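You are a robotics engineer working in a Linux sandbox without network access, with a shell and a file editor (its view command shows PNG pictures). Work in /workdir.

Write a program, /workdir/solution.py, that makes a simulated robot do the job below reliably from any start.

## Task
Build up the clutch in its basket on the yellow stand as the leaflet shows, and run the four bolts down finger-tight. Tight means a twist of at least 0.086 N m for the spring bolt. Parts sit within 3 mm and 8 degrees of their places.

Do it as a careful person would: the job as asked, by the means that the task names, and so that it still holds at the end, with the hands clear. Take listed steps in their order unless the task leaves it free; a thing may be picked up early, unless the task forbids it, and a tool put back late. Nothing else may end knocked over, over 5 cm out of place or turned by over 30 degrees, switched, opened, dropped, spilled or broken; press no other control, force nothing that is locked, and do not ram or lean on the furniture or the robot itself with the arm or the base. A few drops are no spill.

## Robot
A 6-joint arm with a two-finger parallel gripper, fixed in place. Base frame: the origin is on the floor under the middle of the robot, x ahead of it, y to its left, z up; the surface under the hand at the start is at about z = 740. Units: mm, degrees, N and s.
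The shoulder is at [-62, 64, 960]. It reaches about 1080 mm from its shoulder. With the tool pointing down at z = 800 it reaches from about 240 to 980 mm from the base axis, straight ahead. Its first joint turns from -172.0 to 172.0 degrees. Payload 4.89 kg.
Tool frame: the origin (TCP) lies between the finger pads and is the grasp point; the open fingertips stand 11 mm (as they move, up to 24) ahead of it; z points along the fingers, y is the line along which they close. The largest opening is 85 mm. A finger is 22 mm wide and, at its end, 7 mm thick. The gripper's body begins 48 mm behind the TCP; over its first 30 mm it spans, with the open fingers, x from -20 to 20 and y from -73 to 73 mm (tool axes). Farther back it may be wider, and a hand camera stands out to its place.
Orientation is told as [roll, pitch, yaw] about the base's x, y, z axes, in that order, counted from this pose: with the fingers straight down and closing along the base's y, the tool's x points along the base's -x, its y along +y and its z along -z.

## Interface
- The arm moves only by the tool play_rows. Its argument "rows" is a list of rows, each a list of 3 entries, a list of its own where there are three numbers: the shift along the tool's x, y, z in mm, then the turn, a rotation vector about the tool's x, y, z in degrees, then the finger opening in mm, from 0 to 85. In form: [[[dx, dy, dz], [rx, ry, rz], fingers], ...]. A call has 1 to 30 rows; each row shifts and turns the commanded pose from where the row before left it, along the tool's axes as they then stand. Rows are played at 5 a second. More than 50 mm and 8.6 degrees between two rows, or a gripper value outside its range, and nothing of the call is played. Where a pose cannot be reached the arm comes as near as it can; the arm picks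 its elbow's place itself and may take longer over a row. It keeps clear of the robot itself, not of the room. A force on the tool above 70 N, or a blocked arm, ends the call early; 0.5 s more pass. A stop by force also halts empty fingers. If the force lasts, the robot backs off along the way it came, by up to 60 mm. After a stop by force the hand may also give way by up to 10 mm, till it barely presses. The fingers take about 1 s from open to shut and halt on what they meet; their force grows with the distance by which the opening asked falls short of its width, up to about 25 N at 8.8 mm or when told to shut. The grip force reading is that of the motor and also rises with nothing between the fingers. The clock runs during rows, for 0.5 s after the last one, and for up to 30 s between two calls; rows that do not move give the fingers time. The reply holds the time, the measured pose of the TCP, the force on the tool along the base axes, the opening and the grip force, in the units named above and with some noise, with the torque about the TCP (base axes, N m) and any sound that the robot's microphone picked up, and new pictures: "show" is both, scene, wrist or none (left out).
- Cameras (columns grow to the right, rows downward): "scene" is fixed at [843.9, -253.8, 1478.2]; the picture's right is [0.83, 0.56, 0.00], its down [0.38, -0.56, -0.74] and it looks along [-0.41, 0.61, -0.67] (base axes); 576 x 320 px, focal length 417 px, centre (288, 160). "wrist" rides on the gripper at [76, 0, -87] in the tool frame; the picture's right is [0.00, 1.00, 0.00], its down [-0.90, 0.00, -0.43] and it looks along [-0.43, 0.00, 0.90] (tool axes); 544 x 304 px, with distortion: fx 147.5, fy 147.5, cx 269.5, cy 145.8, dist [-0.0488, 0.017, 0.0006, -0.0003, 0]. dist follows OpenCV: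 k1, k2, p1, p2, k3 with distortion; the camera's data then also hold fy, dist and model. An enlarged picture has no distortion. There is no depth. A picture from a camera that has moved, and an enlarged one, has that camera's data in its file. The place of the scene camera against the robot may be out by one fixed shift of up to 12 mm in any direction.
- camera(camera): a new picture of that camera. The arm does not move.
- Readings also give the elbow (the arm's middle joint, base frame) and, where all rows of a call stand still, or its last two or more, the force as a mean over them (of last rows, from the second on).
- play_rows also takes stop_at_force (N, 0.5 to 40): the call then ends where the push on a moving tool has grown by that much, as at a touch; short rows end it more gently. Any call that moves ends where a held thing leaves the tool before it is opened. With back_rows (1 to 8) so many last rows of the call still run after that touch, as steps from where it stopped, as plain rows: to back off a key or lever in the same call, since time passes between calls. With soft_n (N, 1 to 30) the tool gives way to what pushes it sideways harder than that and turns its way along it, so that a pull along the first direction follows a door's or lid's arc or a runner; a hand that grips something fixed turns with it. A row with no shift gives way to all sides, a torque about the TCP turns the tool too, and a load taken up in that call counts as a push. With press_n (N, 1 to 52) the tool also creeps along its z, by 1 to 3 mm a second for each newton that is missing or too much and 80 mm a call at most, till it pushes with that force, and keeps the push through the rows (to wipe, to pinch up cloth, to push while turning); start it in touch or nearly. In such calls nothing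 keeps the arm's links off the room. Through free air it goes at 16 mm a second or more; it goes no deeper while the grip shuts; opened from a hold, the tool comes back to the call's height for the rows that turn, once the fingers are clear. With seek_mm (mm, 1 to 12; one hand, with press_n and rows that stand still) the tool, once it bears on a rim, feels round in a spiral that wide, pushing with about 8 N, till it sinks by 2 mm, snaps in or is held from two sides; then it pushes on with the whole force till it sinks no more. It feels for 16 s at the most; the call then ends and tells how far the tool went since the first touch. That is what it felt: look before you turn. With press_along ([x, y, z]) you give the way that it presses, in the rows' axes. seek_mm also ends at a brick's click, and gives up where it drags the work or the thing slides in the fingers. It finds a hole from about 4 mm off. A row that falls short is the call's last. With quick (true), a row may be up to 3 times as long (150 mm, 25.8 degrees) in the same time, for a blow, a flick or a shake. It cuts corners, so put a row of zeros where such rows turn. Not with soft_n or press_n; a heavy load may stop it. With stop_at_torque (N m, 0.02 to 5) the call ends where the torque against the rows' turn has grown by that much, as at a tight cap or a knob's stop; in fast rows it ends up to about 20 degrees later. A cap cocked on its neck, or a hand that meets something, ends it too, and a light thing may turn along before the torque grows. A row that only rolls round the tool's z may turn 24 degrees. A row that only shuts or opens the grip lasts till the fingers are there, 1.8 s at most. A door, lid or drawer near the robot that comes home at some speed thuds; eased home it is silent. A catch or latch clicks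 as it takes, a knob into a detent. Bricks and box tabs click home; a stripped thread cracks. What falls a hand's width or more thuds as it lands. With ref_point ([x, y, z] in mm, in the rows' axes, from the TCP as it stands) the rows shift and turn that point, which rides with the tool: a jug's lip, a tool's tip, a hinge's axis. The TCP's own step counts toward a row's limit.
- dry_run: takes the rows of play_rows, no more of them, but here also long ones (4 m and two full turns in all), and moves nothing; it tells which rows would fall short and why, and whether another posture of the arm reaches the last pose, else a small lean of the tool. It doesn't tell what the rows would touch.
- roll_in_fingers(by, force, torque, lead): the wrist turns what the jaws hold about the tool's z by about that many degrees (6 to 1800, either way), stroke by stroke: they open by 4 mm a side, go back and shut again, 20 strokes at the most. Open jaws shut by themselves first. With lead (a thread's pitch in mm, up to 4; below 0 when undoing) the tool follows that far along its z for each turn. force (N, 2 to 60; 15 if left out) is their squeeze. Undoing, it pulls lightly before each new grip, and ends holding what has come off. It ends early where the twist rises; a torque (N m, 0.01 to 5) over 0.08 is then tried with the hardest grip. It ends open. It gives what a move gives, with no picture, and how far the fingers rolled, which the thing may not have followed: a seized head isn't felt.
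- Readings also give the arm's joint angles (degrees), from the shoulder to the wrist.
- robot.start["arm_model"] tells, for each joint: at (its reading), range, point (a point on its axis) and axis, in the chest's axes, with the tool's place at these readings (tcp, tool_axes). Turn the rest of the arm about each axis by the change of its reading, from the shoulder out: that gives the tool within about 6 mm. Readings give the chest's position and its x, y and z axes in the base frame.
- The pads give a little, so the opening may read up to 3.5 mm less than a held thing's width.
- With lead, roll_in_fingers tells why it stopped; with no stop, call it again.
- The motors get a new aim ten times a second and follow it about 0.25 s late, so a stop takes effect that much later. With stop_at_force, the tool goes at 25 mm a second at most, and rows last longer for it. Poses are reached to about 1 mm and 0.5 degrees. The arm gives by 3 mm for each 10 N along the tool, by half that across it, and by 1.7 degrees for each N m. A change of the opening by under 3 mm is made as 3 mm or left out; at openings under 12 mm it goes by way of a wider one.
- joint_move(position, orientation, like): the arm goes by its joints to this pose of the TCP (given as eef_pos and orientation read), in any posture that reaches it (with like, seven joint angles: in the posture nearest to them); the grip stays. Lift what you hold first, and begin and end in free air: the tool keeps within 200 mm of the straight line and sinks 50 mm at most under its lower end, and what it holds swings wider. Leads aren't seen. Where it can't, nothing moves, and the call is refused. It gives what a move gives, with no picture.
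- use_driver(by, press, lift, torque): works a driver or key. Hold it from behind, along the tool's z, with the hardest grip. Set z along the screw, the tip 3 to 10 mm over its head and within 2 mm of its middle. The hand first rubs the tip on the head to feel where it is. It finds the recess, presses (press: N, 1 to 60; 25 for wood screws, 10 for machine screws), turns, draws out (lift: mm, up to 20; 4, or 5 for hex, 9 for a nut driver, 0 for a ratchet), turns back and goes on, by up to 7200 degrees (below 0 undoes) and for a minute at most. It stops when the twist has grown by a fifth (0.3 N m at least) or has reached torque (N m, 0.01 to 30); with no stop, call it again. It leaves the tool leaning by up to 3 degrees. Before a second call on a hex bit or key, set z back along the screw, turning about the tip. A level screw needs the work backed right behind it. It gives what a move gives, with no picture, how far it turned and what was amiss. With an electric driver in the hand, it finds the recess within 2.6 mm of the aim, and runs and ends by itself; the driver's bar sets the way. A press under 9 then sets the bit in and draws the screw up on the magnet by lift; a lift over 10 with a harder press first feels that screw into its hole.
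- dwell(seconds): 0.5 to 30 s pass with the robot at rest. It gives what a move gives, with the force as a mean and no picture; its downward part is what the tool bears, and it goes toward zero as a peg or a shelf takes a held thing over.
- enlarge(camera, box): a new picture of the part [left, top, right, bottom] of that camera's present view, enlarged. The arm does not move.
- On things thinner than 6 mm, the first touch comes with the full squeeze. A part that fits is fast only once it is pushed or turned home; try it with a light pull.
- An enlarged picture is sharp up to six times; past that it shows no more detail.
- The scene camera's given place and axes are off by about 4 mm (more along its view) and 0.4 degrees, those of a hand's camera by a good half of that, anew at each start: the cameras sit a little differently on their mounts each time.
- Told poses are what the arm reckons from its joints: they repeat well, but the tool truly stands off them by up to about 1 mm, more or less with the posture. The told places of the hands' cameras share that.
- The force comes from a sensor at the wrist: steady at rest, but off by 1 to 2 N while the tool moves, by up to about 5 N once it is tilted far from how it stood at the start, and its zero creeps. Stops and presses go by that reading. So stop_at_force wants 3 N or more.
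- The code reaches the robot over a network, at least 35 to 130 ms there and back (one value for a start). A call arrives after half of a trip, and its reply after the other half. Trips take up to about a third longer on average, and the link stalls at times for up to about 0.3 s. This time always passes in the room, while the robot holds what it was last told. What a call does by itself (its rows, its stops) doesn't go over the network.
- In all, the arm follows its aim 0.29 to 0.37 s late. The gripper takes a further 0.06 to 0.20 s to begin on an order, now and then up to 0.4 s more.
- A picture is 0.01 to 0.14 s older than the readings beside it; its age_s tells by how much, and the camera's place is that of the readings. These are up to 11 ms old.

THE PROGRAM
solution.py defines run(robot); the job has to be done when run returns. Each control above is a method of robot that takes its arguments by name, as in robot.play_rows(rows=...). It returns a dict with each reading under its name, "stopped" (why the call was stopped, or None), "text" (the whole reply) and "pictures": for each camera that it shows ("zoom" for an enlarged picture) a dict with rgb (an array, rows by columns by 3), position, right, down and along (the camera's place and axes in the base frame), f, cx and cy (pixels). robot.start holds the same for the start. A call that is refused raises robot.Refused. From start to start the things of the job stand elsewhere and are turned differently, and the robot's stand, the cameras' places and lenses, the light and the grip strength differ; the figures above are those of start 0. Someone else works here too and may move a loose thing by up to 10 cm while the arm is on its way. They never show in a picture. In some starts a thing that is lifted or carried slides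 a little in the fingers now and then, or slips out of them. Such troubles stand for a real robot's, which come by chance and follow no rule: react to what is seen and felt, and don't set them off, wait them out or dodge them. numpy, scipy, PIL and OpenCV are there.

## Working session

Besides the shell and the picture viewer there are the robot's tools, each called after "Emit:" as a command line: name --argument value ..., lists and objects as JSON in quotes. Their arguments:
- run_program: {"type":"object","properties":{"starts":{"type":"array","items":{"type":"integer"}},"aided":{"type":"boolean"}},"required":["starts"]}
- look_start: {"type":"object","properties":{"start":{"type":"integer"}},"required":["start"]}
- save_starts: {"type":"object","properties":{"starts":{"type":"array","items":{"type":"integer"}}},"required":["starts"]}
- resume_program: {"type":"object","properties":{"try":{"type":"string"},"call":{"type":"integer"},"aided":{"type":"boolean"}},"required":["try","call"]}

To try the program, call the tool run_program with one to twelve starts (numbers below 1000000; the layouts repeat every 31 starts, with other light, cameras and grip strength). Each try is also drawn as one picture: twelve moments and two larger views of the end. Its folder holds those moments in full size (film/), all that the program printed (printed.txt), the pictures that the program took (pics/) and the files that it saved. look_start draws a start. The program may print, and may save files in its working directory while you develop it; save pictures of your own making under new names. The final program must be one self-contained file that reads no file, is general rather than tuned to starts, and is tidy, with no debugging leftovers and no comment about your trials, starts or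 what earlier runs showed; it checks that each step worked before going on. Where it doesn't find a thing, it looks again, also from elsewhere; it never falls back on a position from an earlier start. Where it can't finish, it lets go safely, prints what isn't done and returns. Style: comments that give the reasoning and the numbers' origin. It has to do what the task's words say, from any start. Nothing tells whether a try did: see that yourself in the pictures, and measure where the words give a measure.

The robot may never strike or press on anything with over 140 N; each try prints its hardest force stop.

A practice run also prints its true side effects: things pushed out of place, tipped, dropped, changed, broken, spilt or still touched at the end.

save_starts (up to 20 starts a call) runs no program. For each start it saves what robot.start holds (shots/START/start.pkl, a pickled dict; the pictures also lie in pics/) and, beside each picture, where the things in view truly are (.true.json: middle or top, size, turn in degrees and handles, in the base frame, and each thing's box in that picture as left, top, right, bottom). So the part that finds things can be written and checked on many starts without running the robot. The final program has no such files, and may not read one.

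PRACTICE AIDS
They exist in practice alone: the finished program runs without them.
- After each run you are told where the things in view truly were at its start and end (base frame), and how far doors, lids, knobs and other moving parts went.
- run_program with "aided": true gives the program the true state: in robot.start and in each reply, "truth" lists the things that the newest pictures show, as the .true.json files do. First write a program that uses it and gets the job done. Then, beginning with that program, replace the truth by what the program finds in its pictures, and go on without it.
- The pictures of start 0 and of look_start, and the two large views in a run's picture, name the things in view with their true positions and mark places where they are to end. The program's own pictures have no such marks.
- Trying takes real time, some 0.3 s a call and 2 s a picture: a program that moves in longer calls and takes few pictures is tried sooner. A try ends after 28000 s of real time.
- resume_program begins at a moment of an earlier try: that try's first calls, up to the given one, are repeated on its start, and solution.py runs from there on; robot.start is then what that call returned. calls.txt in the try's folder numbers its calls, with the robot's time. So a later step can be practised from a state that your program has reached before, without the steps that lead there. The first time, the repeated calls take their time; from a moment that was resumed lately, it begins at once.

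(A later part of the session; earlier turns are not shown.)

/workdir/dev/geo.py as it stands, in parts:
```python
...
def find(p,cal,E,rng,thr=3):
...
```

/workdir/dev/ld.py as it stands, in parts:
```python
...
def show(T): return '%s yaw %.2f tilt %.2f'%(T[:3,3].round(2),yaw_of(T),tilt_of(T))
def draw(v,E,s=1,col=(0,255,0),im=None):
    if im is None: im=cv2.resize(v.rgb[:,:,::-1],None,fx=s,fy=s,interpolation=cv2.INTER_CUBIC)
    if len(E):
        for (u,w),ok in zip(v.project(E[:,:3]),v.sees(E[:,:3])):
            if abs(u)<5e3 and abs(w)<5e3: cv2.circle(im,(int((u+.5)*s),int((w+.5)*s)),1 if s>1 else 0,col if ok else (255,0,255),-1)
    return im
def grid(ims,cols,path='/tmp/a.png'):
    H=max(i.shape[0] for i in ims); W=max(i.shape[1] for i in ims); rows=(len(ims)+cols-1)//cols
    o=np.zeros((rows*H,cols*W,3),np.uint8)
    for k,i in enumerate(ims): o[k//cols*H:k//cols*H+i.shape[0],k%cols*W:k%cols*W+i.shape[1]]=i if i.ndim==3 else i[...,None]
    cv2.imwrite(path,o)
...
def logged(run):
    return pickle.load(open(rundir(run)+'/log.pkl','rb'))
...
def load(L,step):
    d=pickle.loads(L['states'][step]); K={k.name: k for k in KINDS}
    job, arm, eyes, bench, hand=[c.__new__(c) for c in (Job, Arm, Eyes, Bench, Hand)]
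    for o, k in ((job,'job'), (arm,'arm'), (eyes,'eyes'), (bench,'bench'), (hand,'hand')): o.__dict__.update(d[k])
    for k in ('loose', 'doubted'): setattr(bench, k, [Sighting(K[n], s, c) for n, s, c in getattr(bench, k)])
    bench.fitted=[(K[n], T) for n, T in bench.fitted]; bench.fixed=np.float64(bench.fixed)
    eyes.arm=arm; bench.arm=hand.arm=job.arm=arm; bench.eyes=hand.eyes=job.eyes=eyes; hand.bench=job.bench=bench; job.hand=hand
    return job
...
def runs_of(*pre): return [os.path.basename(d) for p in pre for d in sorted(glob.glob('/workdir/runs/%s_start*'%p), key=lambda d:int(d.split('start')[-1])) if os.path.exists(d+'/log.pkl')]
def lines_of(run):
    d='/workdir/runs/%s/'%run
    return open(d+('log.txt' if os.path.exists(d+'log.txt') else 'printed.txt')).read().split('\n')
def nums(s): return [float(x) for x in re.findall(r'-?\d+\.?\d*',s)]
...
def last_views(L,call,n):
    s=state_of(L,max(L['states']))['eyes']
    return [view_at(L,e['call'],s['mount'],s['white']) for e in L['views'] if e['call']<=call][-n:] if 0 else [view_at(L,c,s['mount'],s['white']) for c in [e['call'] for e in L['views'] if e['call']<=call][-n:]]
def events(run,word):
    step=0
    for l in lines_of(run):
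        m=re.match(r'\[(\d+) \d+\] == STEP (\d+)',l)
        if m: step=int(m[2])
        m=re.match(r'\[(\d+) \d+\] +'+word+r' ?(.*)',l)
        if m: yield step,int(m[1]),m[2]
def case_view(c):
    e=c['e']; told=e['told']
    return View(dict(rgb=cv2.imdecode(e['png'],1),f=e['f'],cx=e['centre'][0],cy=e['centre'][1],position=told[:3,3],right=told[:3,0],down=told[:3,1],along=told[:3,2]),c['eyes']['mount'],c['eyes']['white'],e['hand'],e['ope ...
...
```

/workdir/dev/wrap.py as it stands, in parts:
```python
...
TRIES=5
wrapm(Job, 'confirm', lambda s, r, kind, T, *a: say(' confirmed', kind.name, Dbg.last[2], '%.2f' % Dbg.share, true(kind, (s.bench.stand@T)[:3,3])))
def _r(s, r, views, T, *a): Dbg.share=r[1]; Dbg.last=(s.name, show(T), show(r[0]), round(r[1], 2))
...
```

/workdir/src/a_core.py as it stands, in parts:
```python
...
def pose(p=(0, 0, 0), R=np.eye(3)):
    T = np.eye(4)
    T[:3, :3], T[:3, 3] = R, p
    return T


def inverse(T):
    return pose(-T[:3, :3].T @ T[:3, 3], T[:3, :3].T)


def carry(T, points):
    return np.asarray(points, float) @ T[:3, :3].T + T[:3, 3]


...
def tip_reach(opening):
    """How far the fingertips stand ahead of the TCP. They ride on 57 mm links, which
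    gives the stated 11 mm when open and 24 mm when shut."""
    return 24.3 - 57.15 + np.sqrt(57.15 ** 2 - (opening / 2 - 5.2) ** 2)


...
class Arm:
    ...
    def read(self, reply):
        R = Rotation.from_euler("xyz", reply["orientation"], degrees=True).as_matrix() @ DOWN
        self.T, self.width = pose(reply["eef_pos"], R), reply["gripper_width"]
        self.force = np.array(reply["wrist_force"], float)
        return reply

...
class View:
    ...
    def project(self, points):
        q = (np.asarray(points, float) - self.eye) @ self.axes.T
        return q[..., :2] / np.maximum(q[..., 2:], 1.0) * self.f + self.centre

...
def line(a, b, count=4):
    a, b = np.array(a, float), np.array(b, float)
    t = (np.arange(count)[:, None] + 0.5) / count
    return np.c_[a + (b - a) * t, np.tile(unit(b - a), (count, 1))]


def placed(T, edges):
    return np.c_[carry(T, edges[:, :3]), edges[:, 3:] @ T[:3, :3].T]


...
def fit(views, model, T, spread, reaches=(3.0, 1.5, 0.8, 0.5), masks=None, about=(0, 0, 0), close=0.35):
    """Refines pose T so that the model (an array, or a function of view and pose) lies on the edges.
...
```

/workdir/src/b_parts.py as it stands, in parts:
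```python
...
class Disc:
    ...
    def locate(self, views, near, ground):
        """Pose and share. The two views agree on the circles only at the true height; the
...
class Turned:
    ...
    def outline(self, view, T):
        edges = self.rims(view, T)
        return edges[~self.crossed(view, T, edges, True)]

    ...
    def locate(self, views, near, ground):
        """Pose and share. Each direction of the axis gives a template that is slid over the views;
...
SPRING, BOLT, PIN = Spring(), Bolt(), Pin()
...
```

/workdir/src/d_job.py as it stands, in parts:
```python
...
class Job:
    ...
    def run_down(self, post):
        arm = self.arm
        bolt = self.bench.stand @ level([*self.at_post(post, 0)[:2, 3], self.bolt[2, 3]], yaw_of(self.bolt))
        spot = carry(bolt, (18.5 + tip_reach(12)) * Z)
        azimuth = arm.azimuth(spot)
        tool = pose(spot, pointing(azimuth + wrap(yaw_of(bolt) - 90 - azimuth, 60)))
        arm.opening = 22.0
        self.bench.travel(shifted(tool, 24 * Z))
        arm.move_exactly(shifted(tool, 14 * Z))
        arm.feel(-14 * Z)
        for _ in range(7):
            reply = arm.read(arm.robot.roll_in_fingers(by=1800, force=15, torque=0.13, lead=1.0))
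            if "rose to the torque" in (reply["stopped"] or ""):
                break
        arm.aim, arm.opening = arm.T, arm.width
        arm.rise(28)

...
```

View /tmp/a.png

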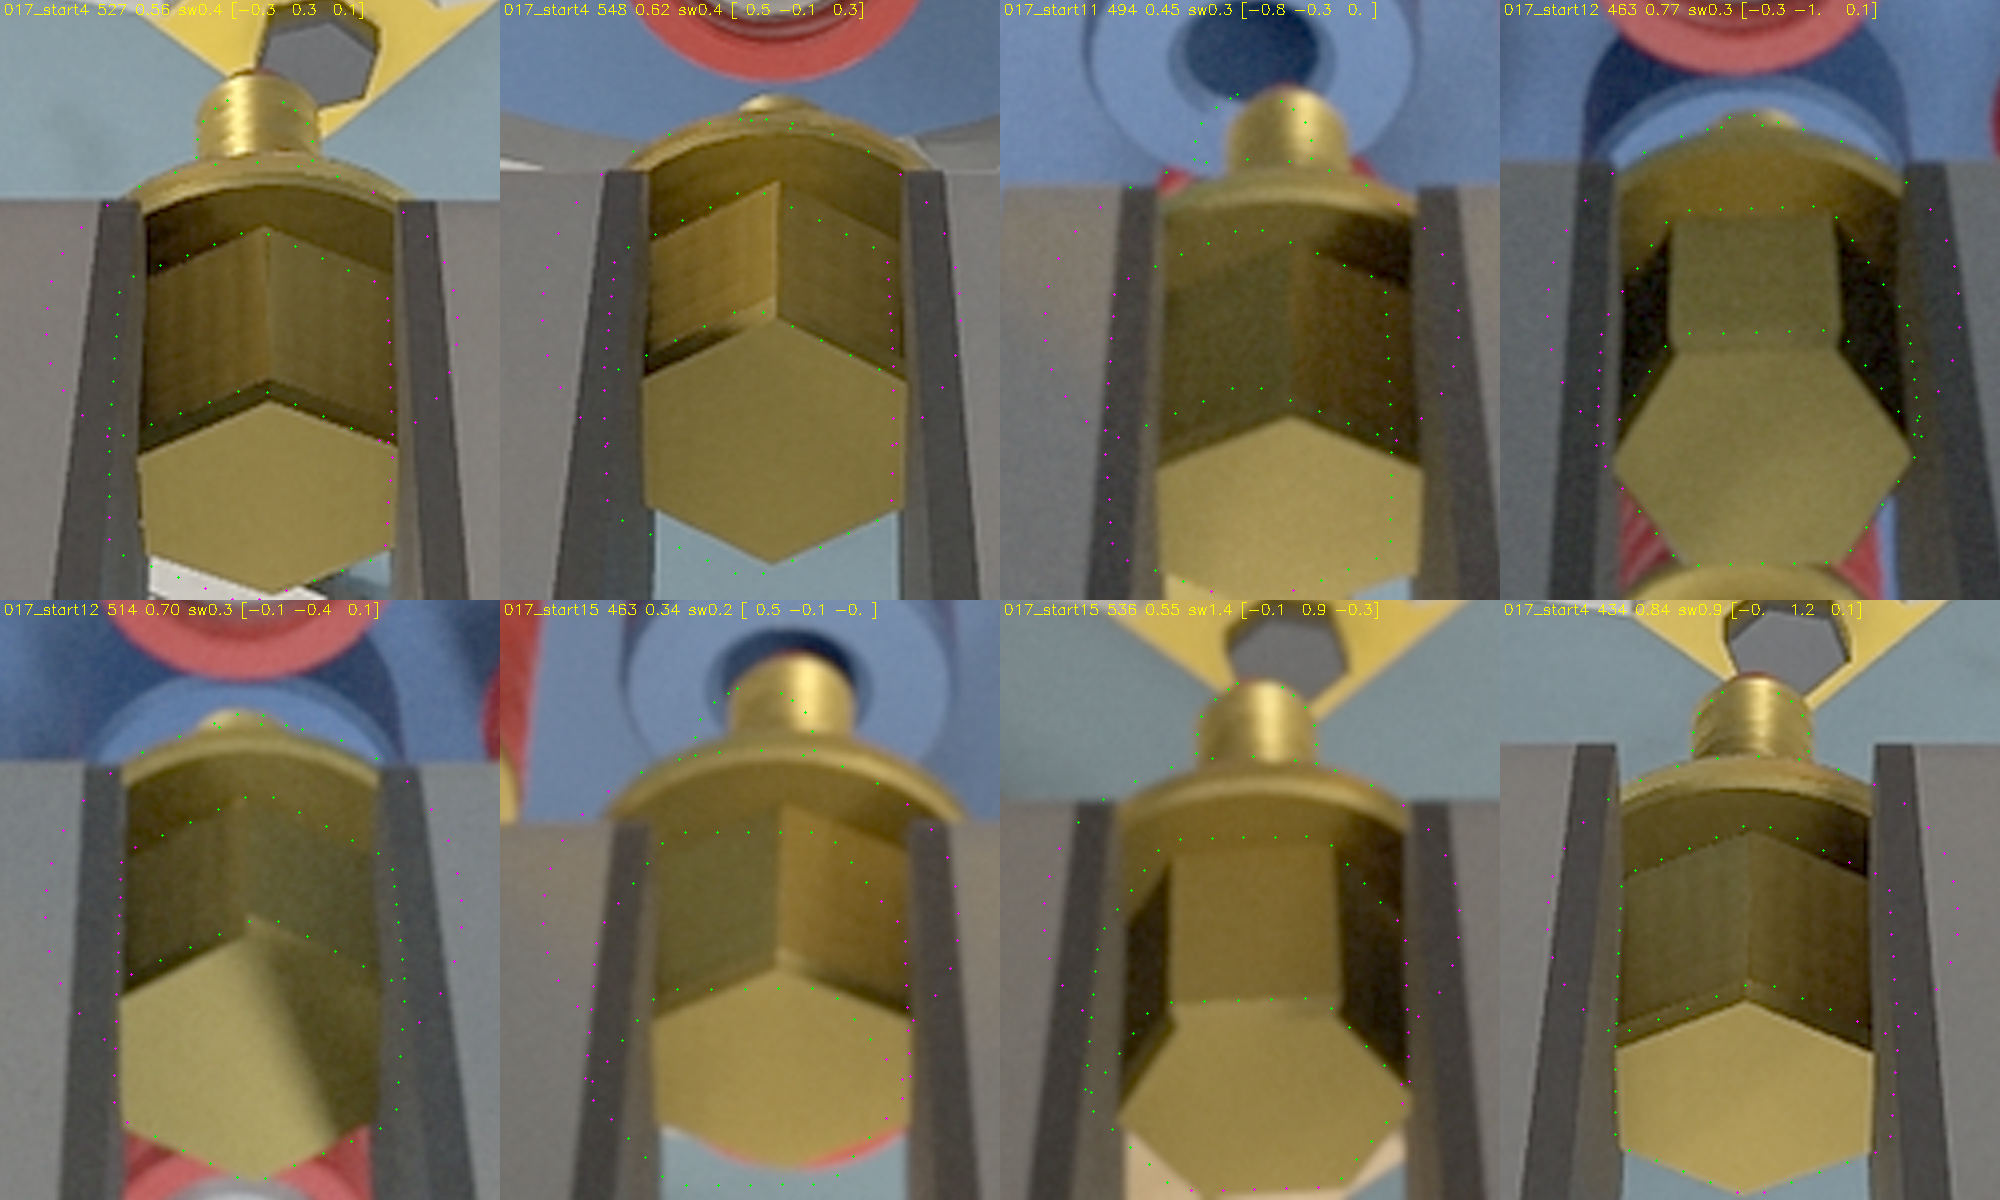

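```bash
cd /workdir; cat > /tmp/t.py <<'E'
exec(open('dev/ld.py').read())
cs=pickle.load(open('dev/inhand.pkl','rb'))
def fe(w):
    g,t=w/2,tip_reach(w)
    return np.vstack([np.vstack([line([11,s*(g+0.5),t],[11,s*(g+7),t],8), line([11,s*(g+7.2),t-9],[11,s*(g+7.2),t-0.5],10)]) for s in (1,-1)])
ims=[]; out={}
for c in cs:
    if c['kind'] not in ('bolt','spring','lifter pin','pressure plate'): continue
    v=case_view(c); h=v.hand; v.hand=None; w=c['width']
    T,s=max((fit([v],fe(w),h@pose([dx,dy,0]),[1.5,1.5,0.01,.01,.01,.01],(1.2,.8,.5)) for dx in (-1.2,0,1.2) for dy in (-1.2,0,1.2)),key=lambda t:t[1])
    d=(inverse(h)@T)[:3,3]; out.setdefault(c['run'],[]).append('%s(%.1f %.1f|%.0f)'%(c['kind'][0],d[0],d[1],s*9))
    if c['run'] in ('017_start4','017_start12') and len(out[c['run']]) in (1,2,6,7):
        im=draw(v,placed(T,fe(w)),s=4); u=v.project(carry(T,[11,0,tip_reach(w)]))*4
        y0=int(max(u[1]-100,0)); x0=max(0,int(u[0]-450)); ims.append(im[y0:y0+400,x0:x0+900])
for r in out: print(r,' '.join(out[r]))
grid(ims,2)
E
python3 /tmp/t.py
```

```text
015_start0 p(-2.4 0.8|9) s(-2.3 0.7|8) s(-2.3 0.6|8) s(-1.2 0.3|6) s(-2.4 0.5|6) b(-2.3 1.5|8) b(-1.9 1.7|6) b(-2.5 0.4|9) b(-2.5 0.2|8) l(1.2 -0.9|8)
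015_start1 p(-3.2 -0.3|9) s(0.0 -1.5|5) s(-0.5 -1.3|5) s(-2.6 0.5|5) s(-2.8 0.4|4) s(0.0 1.5|4) s(1.4 1.8|6) b(-2.6 -1.1|3) b(0.9 1.1|5) b(-2.0 -1.0|2) b(-0.9 -1.2|6) l(-1.4 1.1|8)
015_start2 p(-2.5 -0.9|8) s(-1.8 0.1|5) s(-0.2 0.6|6) s(-0.9 -1.5|4) s(-2.9 -1.3|6) s(-2.2 -0.3|5) b(-2.0 0.1|6) b(0.0 0.4|6) b(-1.1 -1.9|5) b(-1.2 -1.7|5) l(-1.5 -1.6|8)
017_start4 p(-1.0 0.6|7) s(-1.3 1.8|7) s(-1.4 0.5|7) s(-1.4 1.8|7) s(0.3 -0.0|7) b(-1.5 0.5|7) b(-1.4 0.4|8) b(-1.5 0.5|6) b(-1.6 1.9|7) b(-1.5 0.4|6) b(-1.4 1.3|8) l(-1.4 0.5|8)
017_start5 p(-0.9 -0.2|9) s(-1.4 -1.5|8) s(-1.4 -1.5|7) s(-1.3 -0.3|8) s(-1.2 -0.2|7) b(-1.2 -1.9|6) b(-1.4 -0.2|8) b(-1.5 -1.8|7) b(-1.5 0.0|6) l(-1.3 0.1|8)
017_start6 p(-2.1 1.2|6) s(-2.4 0.7|7) s(-2.5 1.0|8) s(-0.9 0.5|5) s(-1.9 2.4|5) b(-2.6 0.7|7) b(-2.7 0.8|6) b(-2.5 0.9|8) b(-1.9 0.5|6) l(0.0 -0.0|7)
017_start8 p(-1.3 -0.7|9) s(-1.6 -1.1|7) s(-1.5 -1.0|9) s(-1.5 0.0|8) s(-1.7 -0.8|7) b(-1.5 0.3|7) b(-1.7 0.2|8) b(-1.6 0.1|8) b(-1.6 -1.3|7) l(-0.2 0.3|8)
017_start9 p(-1.9 0.3|8) s(-2.1 0.3|7) s(-2.1 1.3|8) s(-2.0 1.5|6) s(-2.2 1.5|7) b(-2.3 1.6|8) b(-2.4 1.6|7) b(-2.1 1.8|8) b(-1.3 -0.0|5) l(-2.0 1.7|8)
017_start11 p(-1.1 0.5|8) s(-1.7 0.6|8) s(-1.6 0.7|8) s(-1.7 0.7|8) s(-1.5 0.3|6) b(-1.7 0.4|7) b(-1.9 0.5|8) b(-1.7 0.5|8) b(-1.6 0.6|6)
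017_start12 p(-1.4 -1.2|7) s(-1.7 -1.4|6) s(-1.7 -1.5|8) s(-1.7 -1.5|7) s(-1.6 -1.5|6) b(-1.8 -1.6|7) b(-1.8 0.0|8) b(-1.8 -1.6|8) b(-1.7 -1.6|8) b(-1.7 -1.6|8) b(-1.9 0.1|7) l(-1.7 0.1|8)
017_start14 p(-1.3 0.6|8) s(-1.6 0.9|7) s(-1.5 1.2|7) s(-1.5 0.9|7) s(-1.5 0.8|7) b(-1.7 0.8|8) b(-1.8 0.8|7) b(-1.8 1.4|7) b(-1.8 0.9|6) l(0.0 0.5|8)
017_start15 p(-1.7 0.9|6) s(-1.9 0.7|6) s(-2.0 0.8|8) s(-0.8 -0.0|5) s(-2.0 0.6|6) b(-1.9 0.4|8) b(-2.2 2.0|7) b(-2.1 -0.5|6) b(-2.1 0.5|8) b(-2.1 0.3|6) b(-2.1 0.3|6) l(-2.0 0.4|7)
```

View /tmp/a.png

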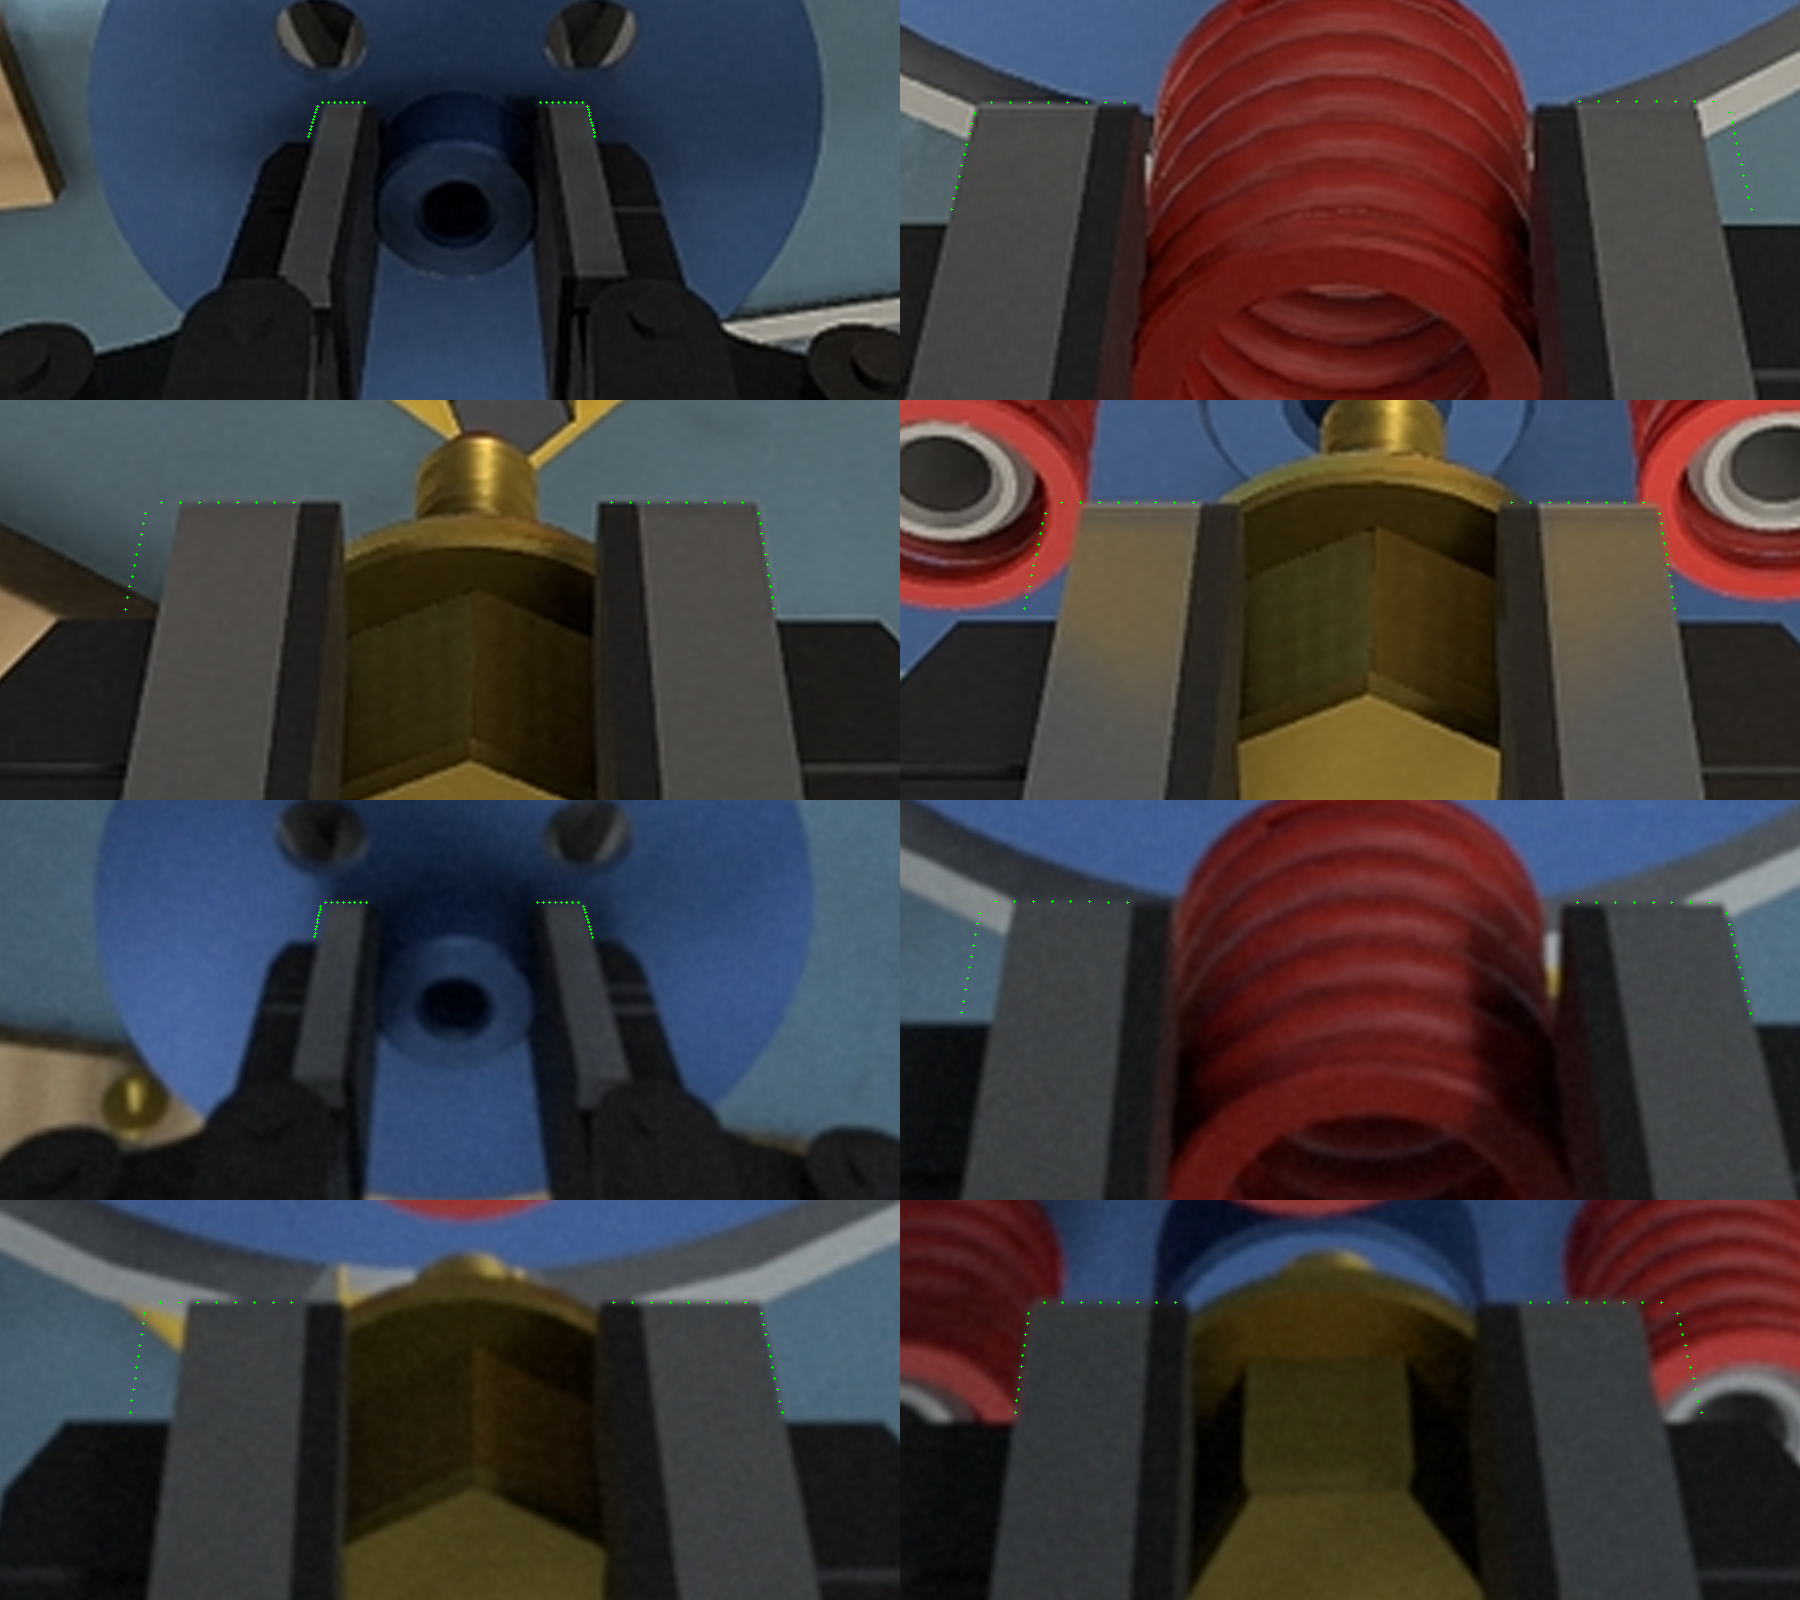

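```bash
cd /workdir; cat > /tmp/t.py <<'E'
exec(open('dev/ld.py').read())
ims=[]
for run,call,near in (('017_start5',462,[842,179]),('017_start6',439,[777,190]),('017_start6',679,[410,208])):
    L=logged(run); vs=last_views(L,call,3); job=load(L,15)
    T,s=BOLT.locate(vs,np.array(near+[757.]),job.bench.ground); print(show(T),s)
    for v in vs:
        im=draw(v,placed(T,BOLT.outline(v,T)),s=4); u=v.project(carry(T,BOLT.middle))*4
        y0=int(max(u[1]-200,0)); x0=max(0,int(u[0]-200)); ims.append(im[y0:y0+400,x0:x0+400])
        if v is vs[1]: m=cv2.resize(v.hue['gold'],None,fx=4,fy=4)[y0:y0+400,x0:x0+400]
    ims.append(np.uint8(m*255))
    print(np.log(job.eyes.white))
grid(ims,4)
E
python3 /tmp/t.py
```

```text
[856.61 183.58 742.24] yaw 31.95 tilt 66.22 0.5984169054441262
[5.36 5.41 5.4 ]
[778.2  198.8  755.56] yaw 32.72 tilt 113.14 0.6949693251533742
[5.15 5.21 5.22]
[404.42 190.78 754.34] yaw 3.28 tilt 109.71 0.6893036947371317
[5.15 5.21 5.22]
```

View /tmp/a.png

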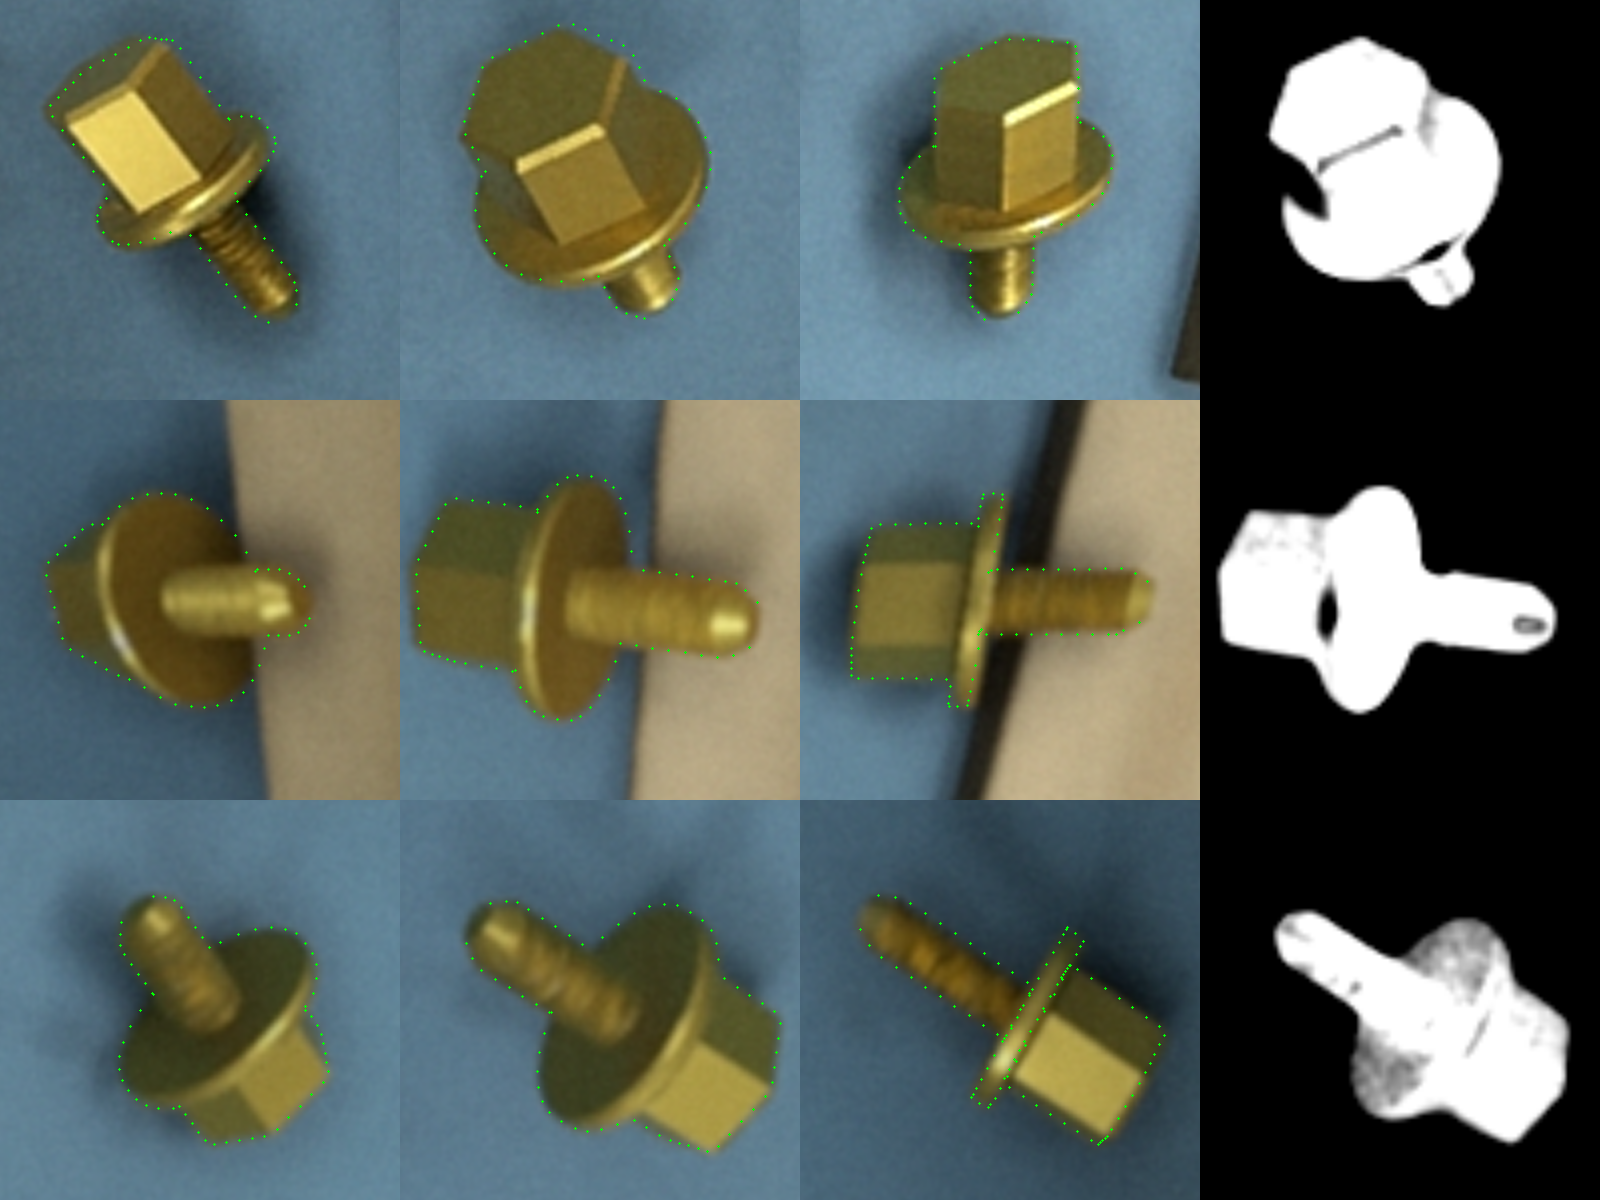

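```bash
cd /workdir; cat > /tmp/t.py <<'E'
exec(open('dev/ld.py').read())
for run in runs_of('015','017'):
    o=[]; last=None
    for st,c,t in events(run,'ROLL'):
        if st!=last: o.append('|'); last=st
        z=nums(t.split('|')[1])[2]; r=re.search(r'rolled: (\d+)',t); s=re.search(r'strokes: (\d+)',t)
        o.append('%s%s/%s@%.1f'%('' if t.startswith('None') else 'T' if 'rose to the torque' in t else '?',r and r[1],s and s[1],z-800))
        if not t.startswith(('None','the twist at the wrist rose')): print('   ',t[:150])
    if o: print(run[9:],' '.join(o))
d={}
for run in runs_of('015','017'):
    for st,c,t in events(run,'confirmed'):
        k=[k for k in K if t.startswith(k)][0]; n=nums(t); d.setdefault((st if st<10 else 0,k),[]).append((n[2],n[4]))
for k in sorted(d): a=np.array(d[k]); print(k,'z %.1f..%.1f tilt max %.1f'%(a[:,0].min(),a[:,0].max(),a[:,1].max()))
for run in runs_of('017'):
    ls=lines_of(run)
    for i,l in enumerate(ls):
        if 'SEEK' in l: print(run[9:],[k for k in K if k in ls[i+2]+ls[i+3]][:1],re.sub(r'.*went','',ls[i-1])[:16],l[l.find('since the first touch'):][22:45],end=' ; ')
E
python3 /tmp/t.py
```

```text
    it turns too hard, or the strokes slip, at about 0.10 N m | [403.1, 388.4, 847.5] [0.7, 0.1, 0.0] [-0.02, 0.09, -0.02] 18.5 | mean force: [0.75, -0.04
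0 | 1030/7@49.3 900/6@47.5 ?140/3@47.5 | 1040/7@47.6 900/6@46.4 T186/4@46.0 | 1070/7@49.4 900/6@48.3 T201/4@48.3 | 1070/7@50.1 900/6@48.2 T186/4@47.8
1 | 1040/7@50.1 900/6@48.2 T181/4@48.5 | 1040/7@51.2 900/6@49.4 T181/4@49.2 | 1070/7@49.5 900/6@46.7 T182/4@46.8 | 1080/7@50.5 900/6@48.9 T181/4@48.8
2 | 1050/7@48.1 900/6@46.0 T128/3@45.7 | 1050/7@47.7 900/6@46.2 T181/4@45.5 | 1020/7@48.6 900/6@47.0 T273/4@46.4 | 1030/7@48.6 900/6@45.6 T227/4@45.8
4 | 1030/7@49.1 900/6@46.9 T174/4@46.7 | 1030/7@47.4 900/6@45.5 T200/4@44.9 | 1060/7@48.6 900/6@47.5 T199/4@47.6 | 1060/7@50.1 900/6@48.6 T199/4@48.5
5 | 1050/7@50.2 900/6@46.9 T127/3@46.6 | 1050/7@50.4 900/6@48.0 T181/4@47.6 | 1080/7@50.3 900/6@49.2 T181/4@48.7 | 1030/7@49.3 900/6@46.4 T226/4@46.0
    it turns too hard, or the strokes slip, at about 0.12 N m | [389.1, 383.1, 849.4] [-0.2, -0.7, -0.6] [0.1, -0.03, 0.01] 18.3 | mean force: [0.06, -0.5
6 | 1030/7@50.7 900/6@49.7 ?140/3@49.4 T1/2@49.6 | 1040/7@48.9 900/6@47.0 T192/5@46.8 | 1070/7@50.3 900/6@49.0 T230/4@49.1 | 1070/7@48.9 900/6@47.2 T204/4@46.9
8 | 1050/7@48.6 900/6@46.8 T128/3@46.2 | 1060/7@50.0 900/6@48.0 T181/4@47.8 | 1030/7@49.5 900/6@47.5 T227/4@47.0 | 1040/7@48.0 900/6@46.3 T201/4@46.7
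9 | 1070/7@48.9 900/6@46.0 T107/4@45.7 | 1040/7@48.4 900/6@45.9 T182/4@45.8 | 1070/7@49.1 900/6@48.1 T202/4@47.6 | 1060/7@50.3 900/6@49.9 T182/4@49.1
11 | 1040/7@47.8 900/6@46.5 T145/4@45.7 | 1070/7@49.2 900/6@47.2 T130/3@46.8 | 1030/7@50.5 900/6@48.8 T229/4@48.1
12 | 1070/7@49.3 900/6@45.7 T126/3@45.4 | 1050/7@50.7 900/6@49.2 T181/4@48.9 | 1030/7@48.8 900/6@48.4 T225/4@48.3 | 1070/7@49.7 900/6@48.3 T181/4@47.9
14 | 1040/7@50.3 900/6@48.7 T131/3@48.2 | 1070/7@49.7 T1027/8@48.1 | 1030/7@50.2 900/6@47.9 T229/4@47.4 | 1040/7@49.1 900/6@47.9 T204/4@47.8
15 | 1030/7@49.4 900/6@48.5 T152/4@48.0 | 1030/7@51.0 900/6@48.7 T181/3@48.6 | 1060/7@50.3 900/6@47.3 T203/4@46.5 | 1070/7@48.6 900/6@47.7 T182/4@47.9
(0, 'bolt') z 806.8..809.3 tilt max 0.8
(0, 'lifter pin') z 794.4..796.4 tilt max 0.7
(0, 'spring') z 792.5..793.8 tilt max 0.5
(2, 'thrust washer') z 765.6..767.2 tilt max 0.9
(3, 'hub') z 767.3..768.2 tilt max 0.6
(4, 'friction plate') z 771.6..773.0 tilt max 0.3
(5, 'steel plate') z 775.1..776.2 tilt max 0.6
(6, 'friction plate') z 776.6..778.0 tilt max 0.3
(7, 'steel plate') z 780.3..781.1 tilt max 0.3
(8, 'friction plate') z 781.9..783.0 tilt max 0.2
(9, 'pressure plate') z 784.5..785.6 tilt max 0.3
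4 ['spring']  7.0 of 33.1 [-0  [-0.1, -1.4, -22.0] ; 4 ['spring']  9.8 of 34.5 [-1  [-0.3, -2.3, -1.7] ; 4 ['bolt']  9.0 of 19.2 [-1  [0.2, -1.2, -6.2] ; 5 ['spring']  7.7 of 33.8 [-0  [1.4, 0.0, -22.1] ; 5 ['spring']  9.0 of 34.1 [-0  [0.7, -2.8, -0.8] ; 6 ['pressure plate']  11.6 of 41.5 [   [1.9, -0.1, -0.1] ; 6 ['spring']  8.7 of 34.1 [ 0  [0.8, -0.5, -22.1] ; 6 ['spring']  8.1 of 33.4 [ 0  [-1.8, -1.4, -1.5] ; 6 ['spring']  8.8 of 33.8 [ 0  [2.0, -2.7, -1.5] ; 8 ['hub']  17.5 of 36.1 [   [1.6, -0.6, -0.2] ; 8 ['spring']  8.5 of 33.9 [ 0  [2.3, -1.9, -0.7] ; 8 ['bolt']  7.6 of 18.3 [0.  [0.8, -0.2, -6.3] ; 11 ['spring']  10.1 of 34.6 [-  [1.8, -0.8, -1.6] ; 11 ['bolt']  7.6 of 18.5 [-1  [0.5, -3.9, -1.8] ; 11 ['bolt']  10.5 of 19.2 [-  [1.1, -1.1, -6.4] ; 12 ['hub']  18.2 of 35.6 [   [0.8, 1.1, -0.1] ; 12 ['spring']  8.6 of 33.1 [ 0  [0.0, -0.5, -7.8] ; 12 ['bolt']  8.2 of 17.8 [ 0  [2.7, 1.5, -6.4] ; 12 ['bolt']  8.1 of 17.5 [-0  [3.4, 0.1, -6.4] ; 13 ['hub']  17.5 of 35.9 [-  [0.0, -1.1, -0.8] ; 14 ['spring']  7.9 of 33.9 [0.  [-0.5, -0.3, -21.0] ; 15 ['hub']  18.2 of 36.3 [-  [-1.2, -1.1, 0.3] ; 15 ['spring']  23.1 of 34.7 [   [0.0, -0.1, -7.9] ; 15 ['spring']  9.1 of 33.9 [-0  [-2.1, 2.5, -0.4] ; 15 ['bolt']  8.6 of 17.7 [-0  [2.9, -3.3, -1.3] ; 
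```

```bash
cd /workdir; cat > /tmp/t.py <<'E'
exec(open('dev/ld.py').read())
for run in runs_of('017'):
    ls=lines_of(run); step=0; o=[]
    for i,l in enumerate(ls):
        m=re.search(r'== STEP (\d+)',l)
        if m: step=int(m[1])
        if 'aim off' in l and step>10:
            n=nums(l.split('off')[1]); h=nums(ls[i-1].split('moved')[1]); sk=any('SEEK' in x for x in ls[i+1:i+3])
            o.append('%s%d(%.1f %.1f|%.0f h%.1f %.1f %.1f|%.0f)'%('*' if sk else '',step,n[0],n[1],n[3]*100,h[0],h[1],h[2],h[6]*100))
    if o: print(run[9:],' '.join(o))
E
python3 /tmp/t.py
```

```text
4 11(0.1 0.0|94 h-0.0 1.3 0.3|98) *12(-0.1 -0.0|85 h0.6 0.9 0.5|100) 13(-0.1 -0.1|83 h0.7 1.2 0.1|84) *14(-0.3 -0.0|81 h0.1 0.8 0.0|93) 15(-0.3 0.3|92 h0.3 0.8 -0.1|62) *17(-0.5 -0.5|92 h-0.7 0.2 -0.1|75) 19(-0.6 0.5|83 h-0.2 1.2 -0.1|85) 21(0.3 0.1|92 h0.9 1.1 0.0|65) 23(-0.6 0.8|97 h-0.0 1.0 0.3|87)
5 11(-0.2 0.0|85 h-0.3 -0.6 -0.1|97) *12(0.1 0.0|92 h-0.5 -1.1 0.2|100) *13(-0.0 -0.7|79 h0.0 -0.7 0.1|84) 14(0.5 -0.1|56 h0.3 -1.1 0.3|98) 15(0.4 -0.2|85 h0.4 -0.9 -0.1|91) 17(0.5 -0.0|73 h0.3 -0.3 -0.3|74) 19(-0.0 -0.1|60 h-0.1 -0.8 -0.0|75) 21(0.5 -0.1|85 h0.2 -1.0 -0.1|75) 23(-0.0 -0.2|97 h0.0 -0.7 0.2|88)
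6 *11(-0.3 -0.2|90 h-0.3 1.1 0.3|98) *12(-0.5 -0.1|73 h0.3 1.6 0.3|100) *13(-0.2 0.3|90 h1.5 1.5 0.4|100) 14(-0.3 -0.1|94 h0.5 1.5 0.4|100) 15(-0.2 -0.0|90 h-1.0 0.9 -0.1|70) 17(-0.3 -0.2|75 h-0.4 1.2 -0.0|82) 19(-0.6 -0.1|83 h1.4 1.2 -0.1|74) 21(-0.4 -0.1|71 h1.2 1.1 -0.1|69) 23(-0.9 -0.5|95 h-0.1 0.9 0.2|85)
8 11(-0.0 0.0|83 h-0.7 -0.5 0.1|100) 12(-0.2 -0.0|81 h-0.3 -0.7 0.2|98) *13(0.3 0.3|90 h0.4 -0.5 -0.0|88) 14(0.2 0.6|79 h-0.2 -0.5 0.1|100) *15(-0.4 0.3|88 h0.1 -0.7 -0.3|69) 17(-0.1 -0.0|94 h0.4 -0.8 -0.2|87) 19(0.0 -0.2|83 h0.2 -0.2 -0.2|79) 21(-0.5 0.3|85 h0.7 -0.5 0.1|73) 23(0.3 -0.1|95 h0.4 -1.0 0.4|89)
9 11(0.3 0.1|90 h0.4 0.5 0.1|100) 12(-0.0 0.2|90 h0.5 0.7 0.2|100) 13(0.5 0.1|85 h-0.4 0.9 0.2|96) 14(-0.0 0.2|92 h-0.6 1.0 -0.0|100) 15(0.3 0.7|88 h0.3 0.7 -0.3|82) 17(-0.1 0.0|90 h0.4 1.3 -0.1|92) 19(-0.4 -0.4|85 h-1.0 0.4 0.2|82) 21(-0.5 -0.0|85 h0.9 0.8 -0.2|86) 23(0.3 -0.5|95 h0.3 0.5 0.3|86)
11 *11(0.0 0.3|81 h0.3 0.9 0.3|95) 12(0.1 -0.3|71 h0.6 1.0 0.3|98) 13(-0.6 -0.4|81 h0.9 1.2 0.3|91) 14(-0.1 -0.5|79 h0.7 1.1 0.4|100) 15(-0.4 -0.3|85 h-1.6 0.7 0.0|71) *17(0.3 -0.8|88 h1.0 0.9 0.2|75) *19(-0.4 -0.4|85 h-1.6 0.9 -0.2|75)
12 *11(-0.0 -0.2|83 h-1.1 -0.8 0.1|82) 12(-0.1 -0.5|75 h-0.6 -0.9 0.1|100) 13(0.1 -0.4|83 h-0.3 -0.8 0.1|90) 14(-0.1 -0.3|79 h-0.7 -0.9 0.1|100) *15(-0.3 -0.5|75 h-0.7 -1.2 0.0|88) 17(-0.1 -0.5|92 h-0.3 -0.7 -0.1|66) 19(-0.3 -0.6|83 h-0.5 -0.7 -0.1|70) *21(-0.3 -0.1|88 h-2.3 -0.9 0.1|71) 23(-0.2 -0.8|97 h-0.6 -0.6 0.1|86)
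14 11(-0.1 -0.2|92 h0.4 1.6 0.3|100) 12(0.2 0.2|88 h1.4 1.4 0.3|100) *13(-0.4 0.0|90 h-0.2 1.7 0.2|84) 14(-0.1 0.2|90 h0.4 1.4 0.2|96) 15(-0.7 0.0|92 h1.9 0.8 -0.3|75) 17(-0.2 -0.7|94 h0.8 1.2 -0.0|69) 19(0.1 -0.2|90 h-0.5 1.2 -0.1|67) 21(0.2 0.3|88 h1.5 1.3 -0.0|89) 23(-0.1 -0.4|97 h0.3 1.4 0.1|90)
15 *11(0.2 0.4|69 h0.8 0.9 0.4|100) 12(-0.1 -0.2|81 h0.1 1.6 0.3|98) 13(0.2 0.1|88 h0.5 1.1 0.4|98) *14(-0.1 -0.1|85 h1.1 1.3 0.3|100) 15(-0.1 0.1|79 h1.2 0.9 -0.1|66) *17(0.4 0.7|85 h-1.1 1.2 -0.2|68) 19(-0.3 0.6|88 h0.2 1.1 -0.0|69) 21(-0.4 0.6|79 h0.1 0.8 -0.3|74) 23(-0.2 -0.2|95 h0.3 1.1 0.5|82)
```

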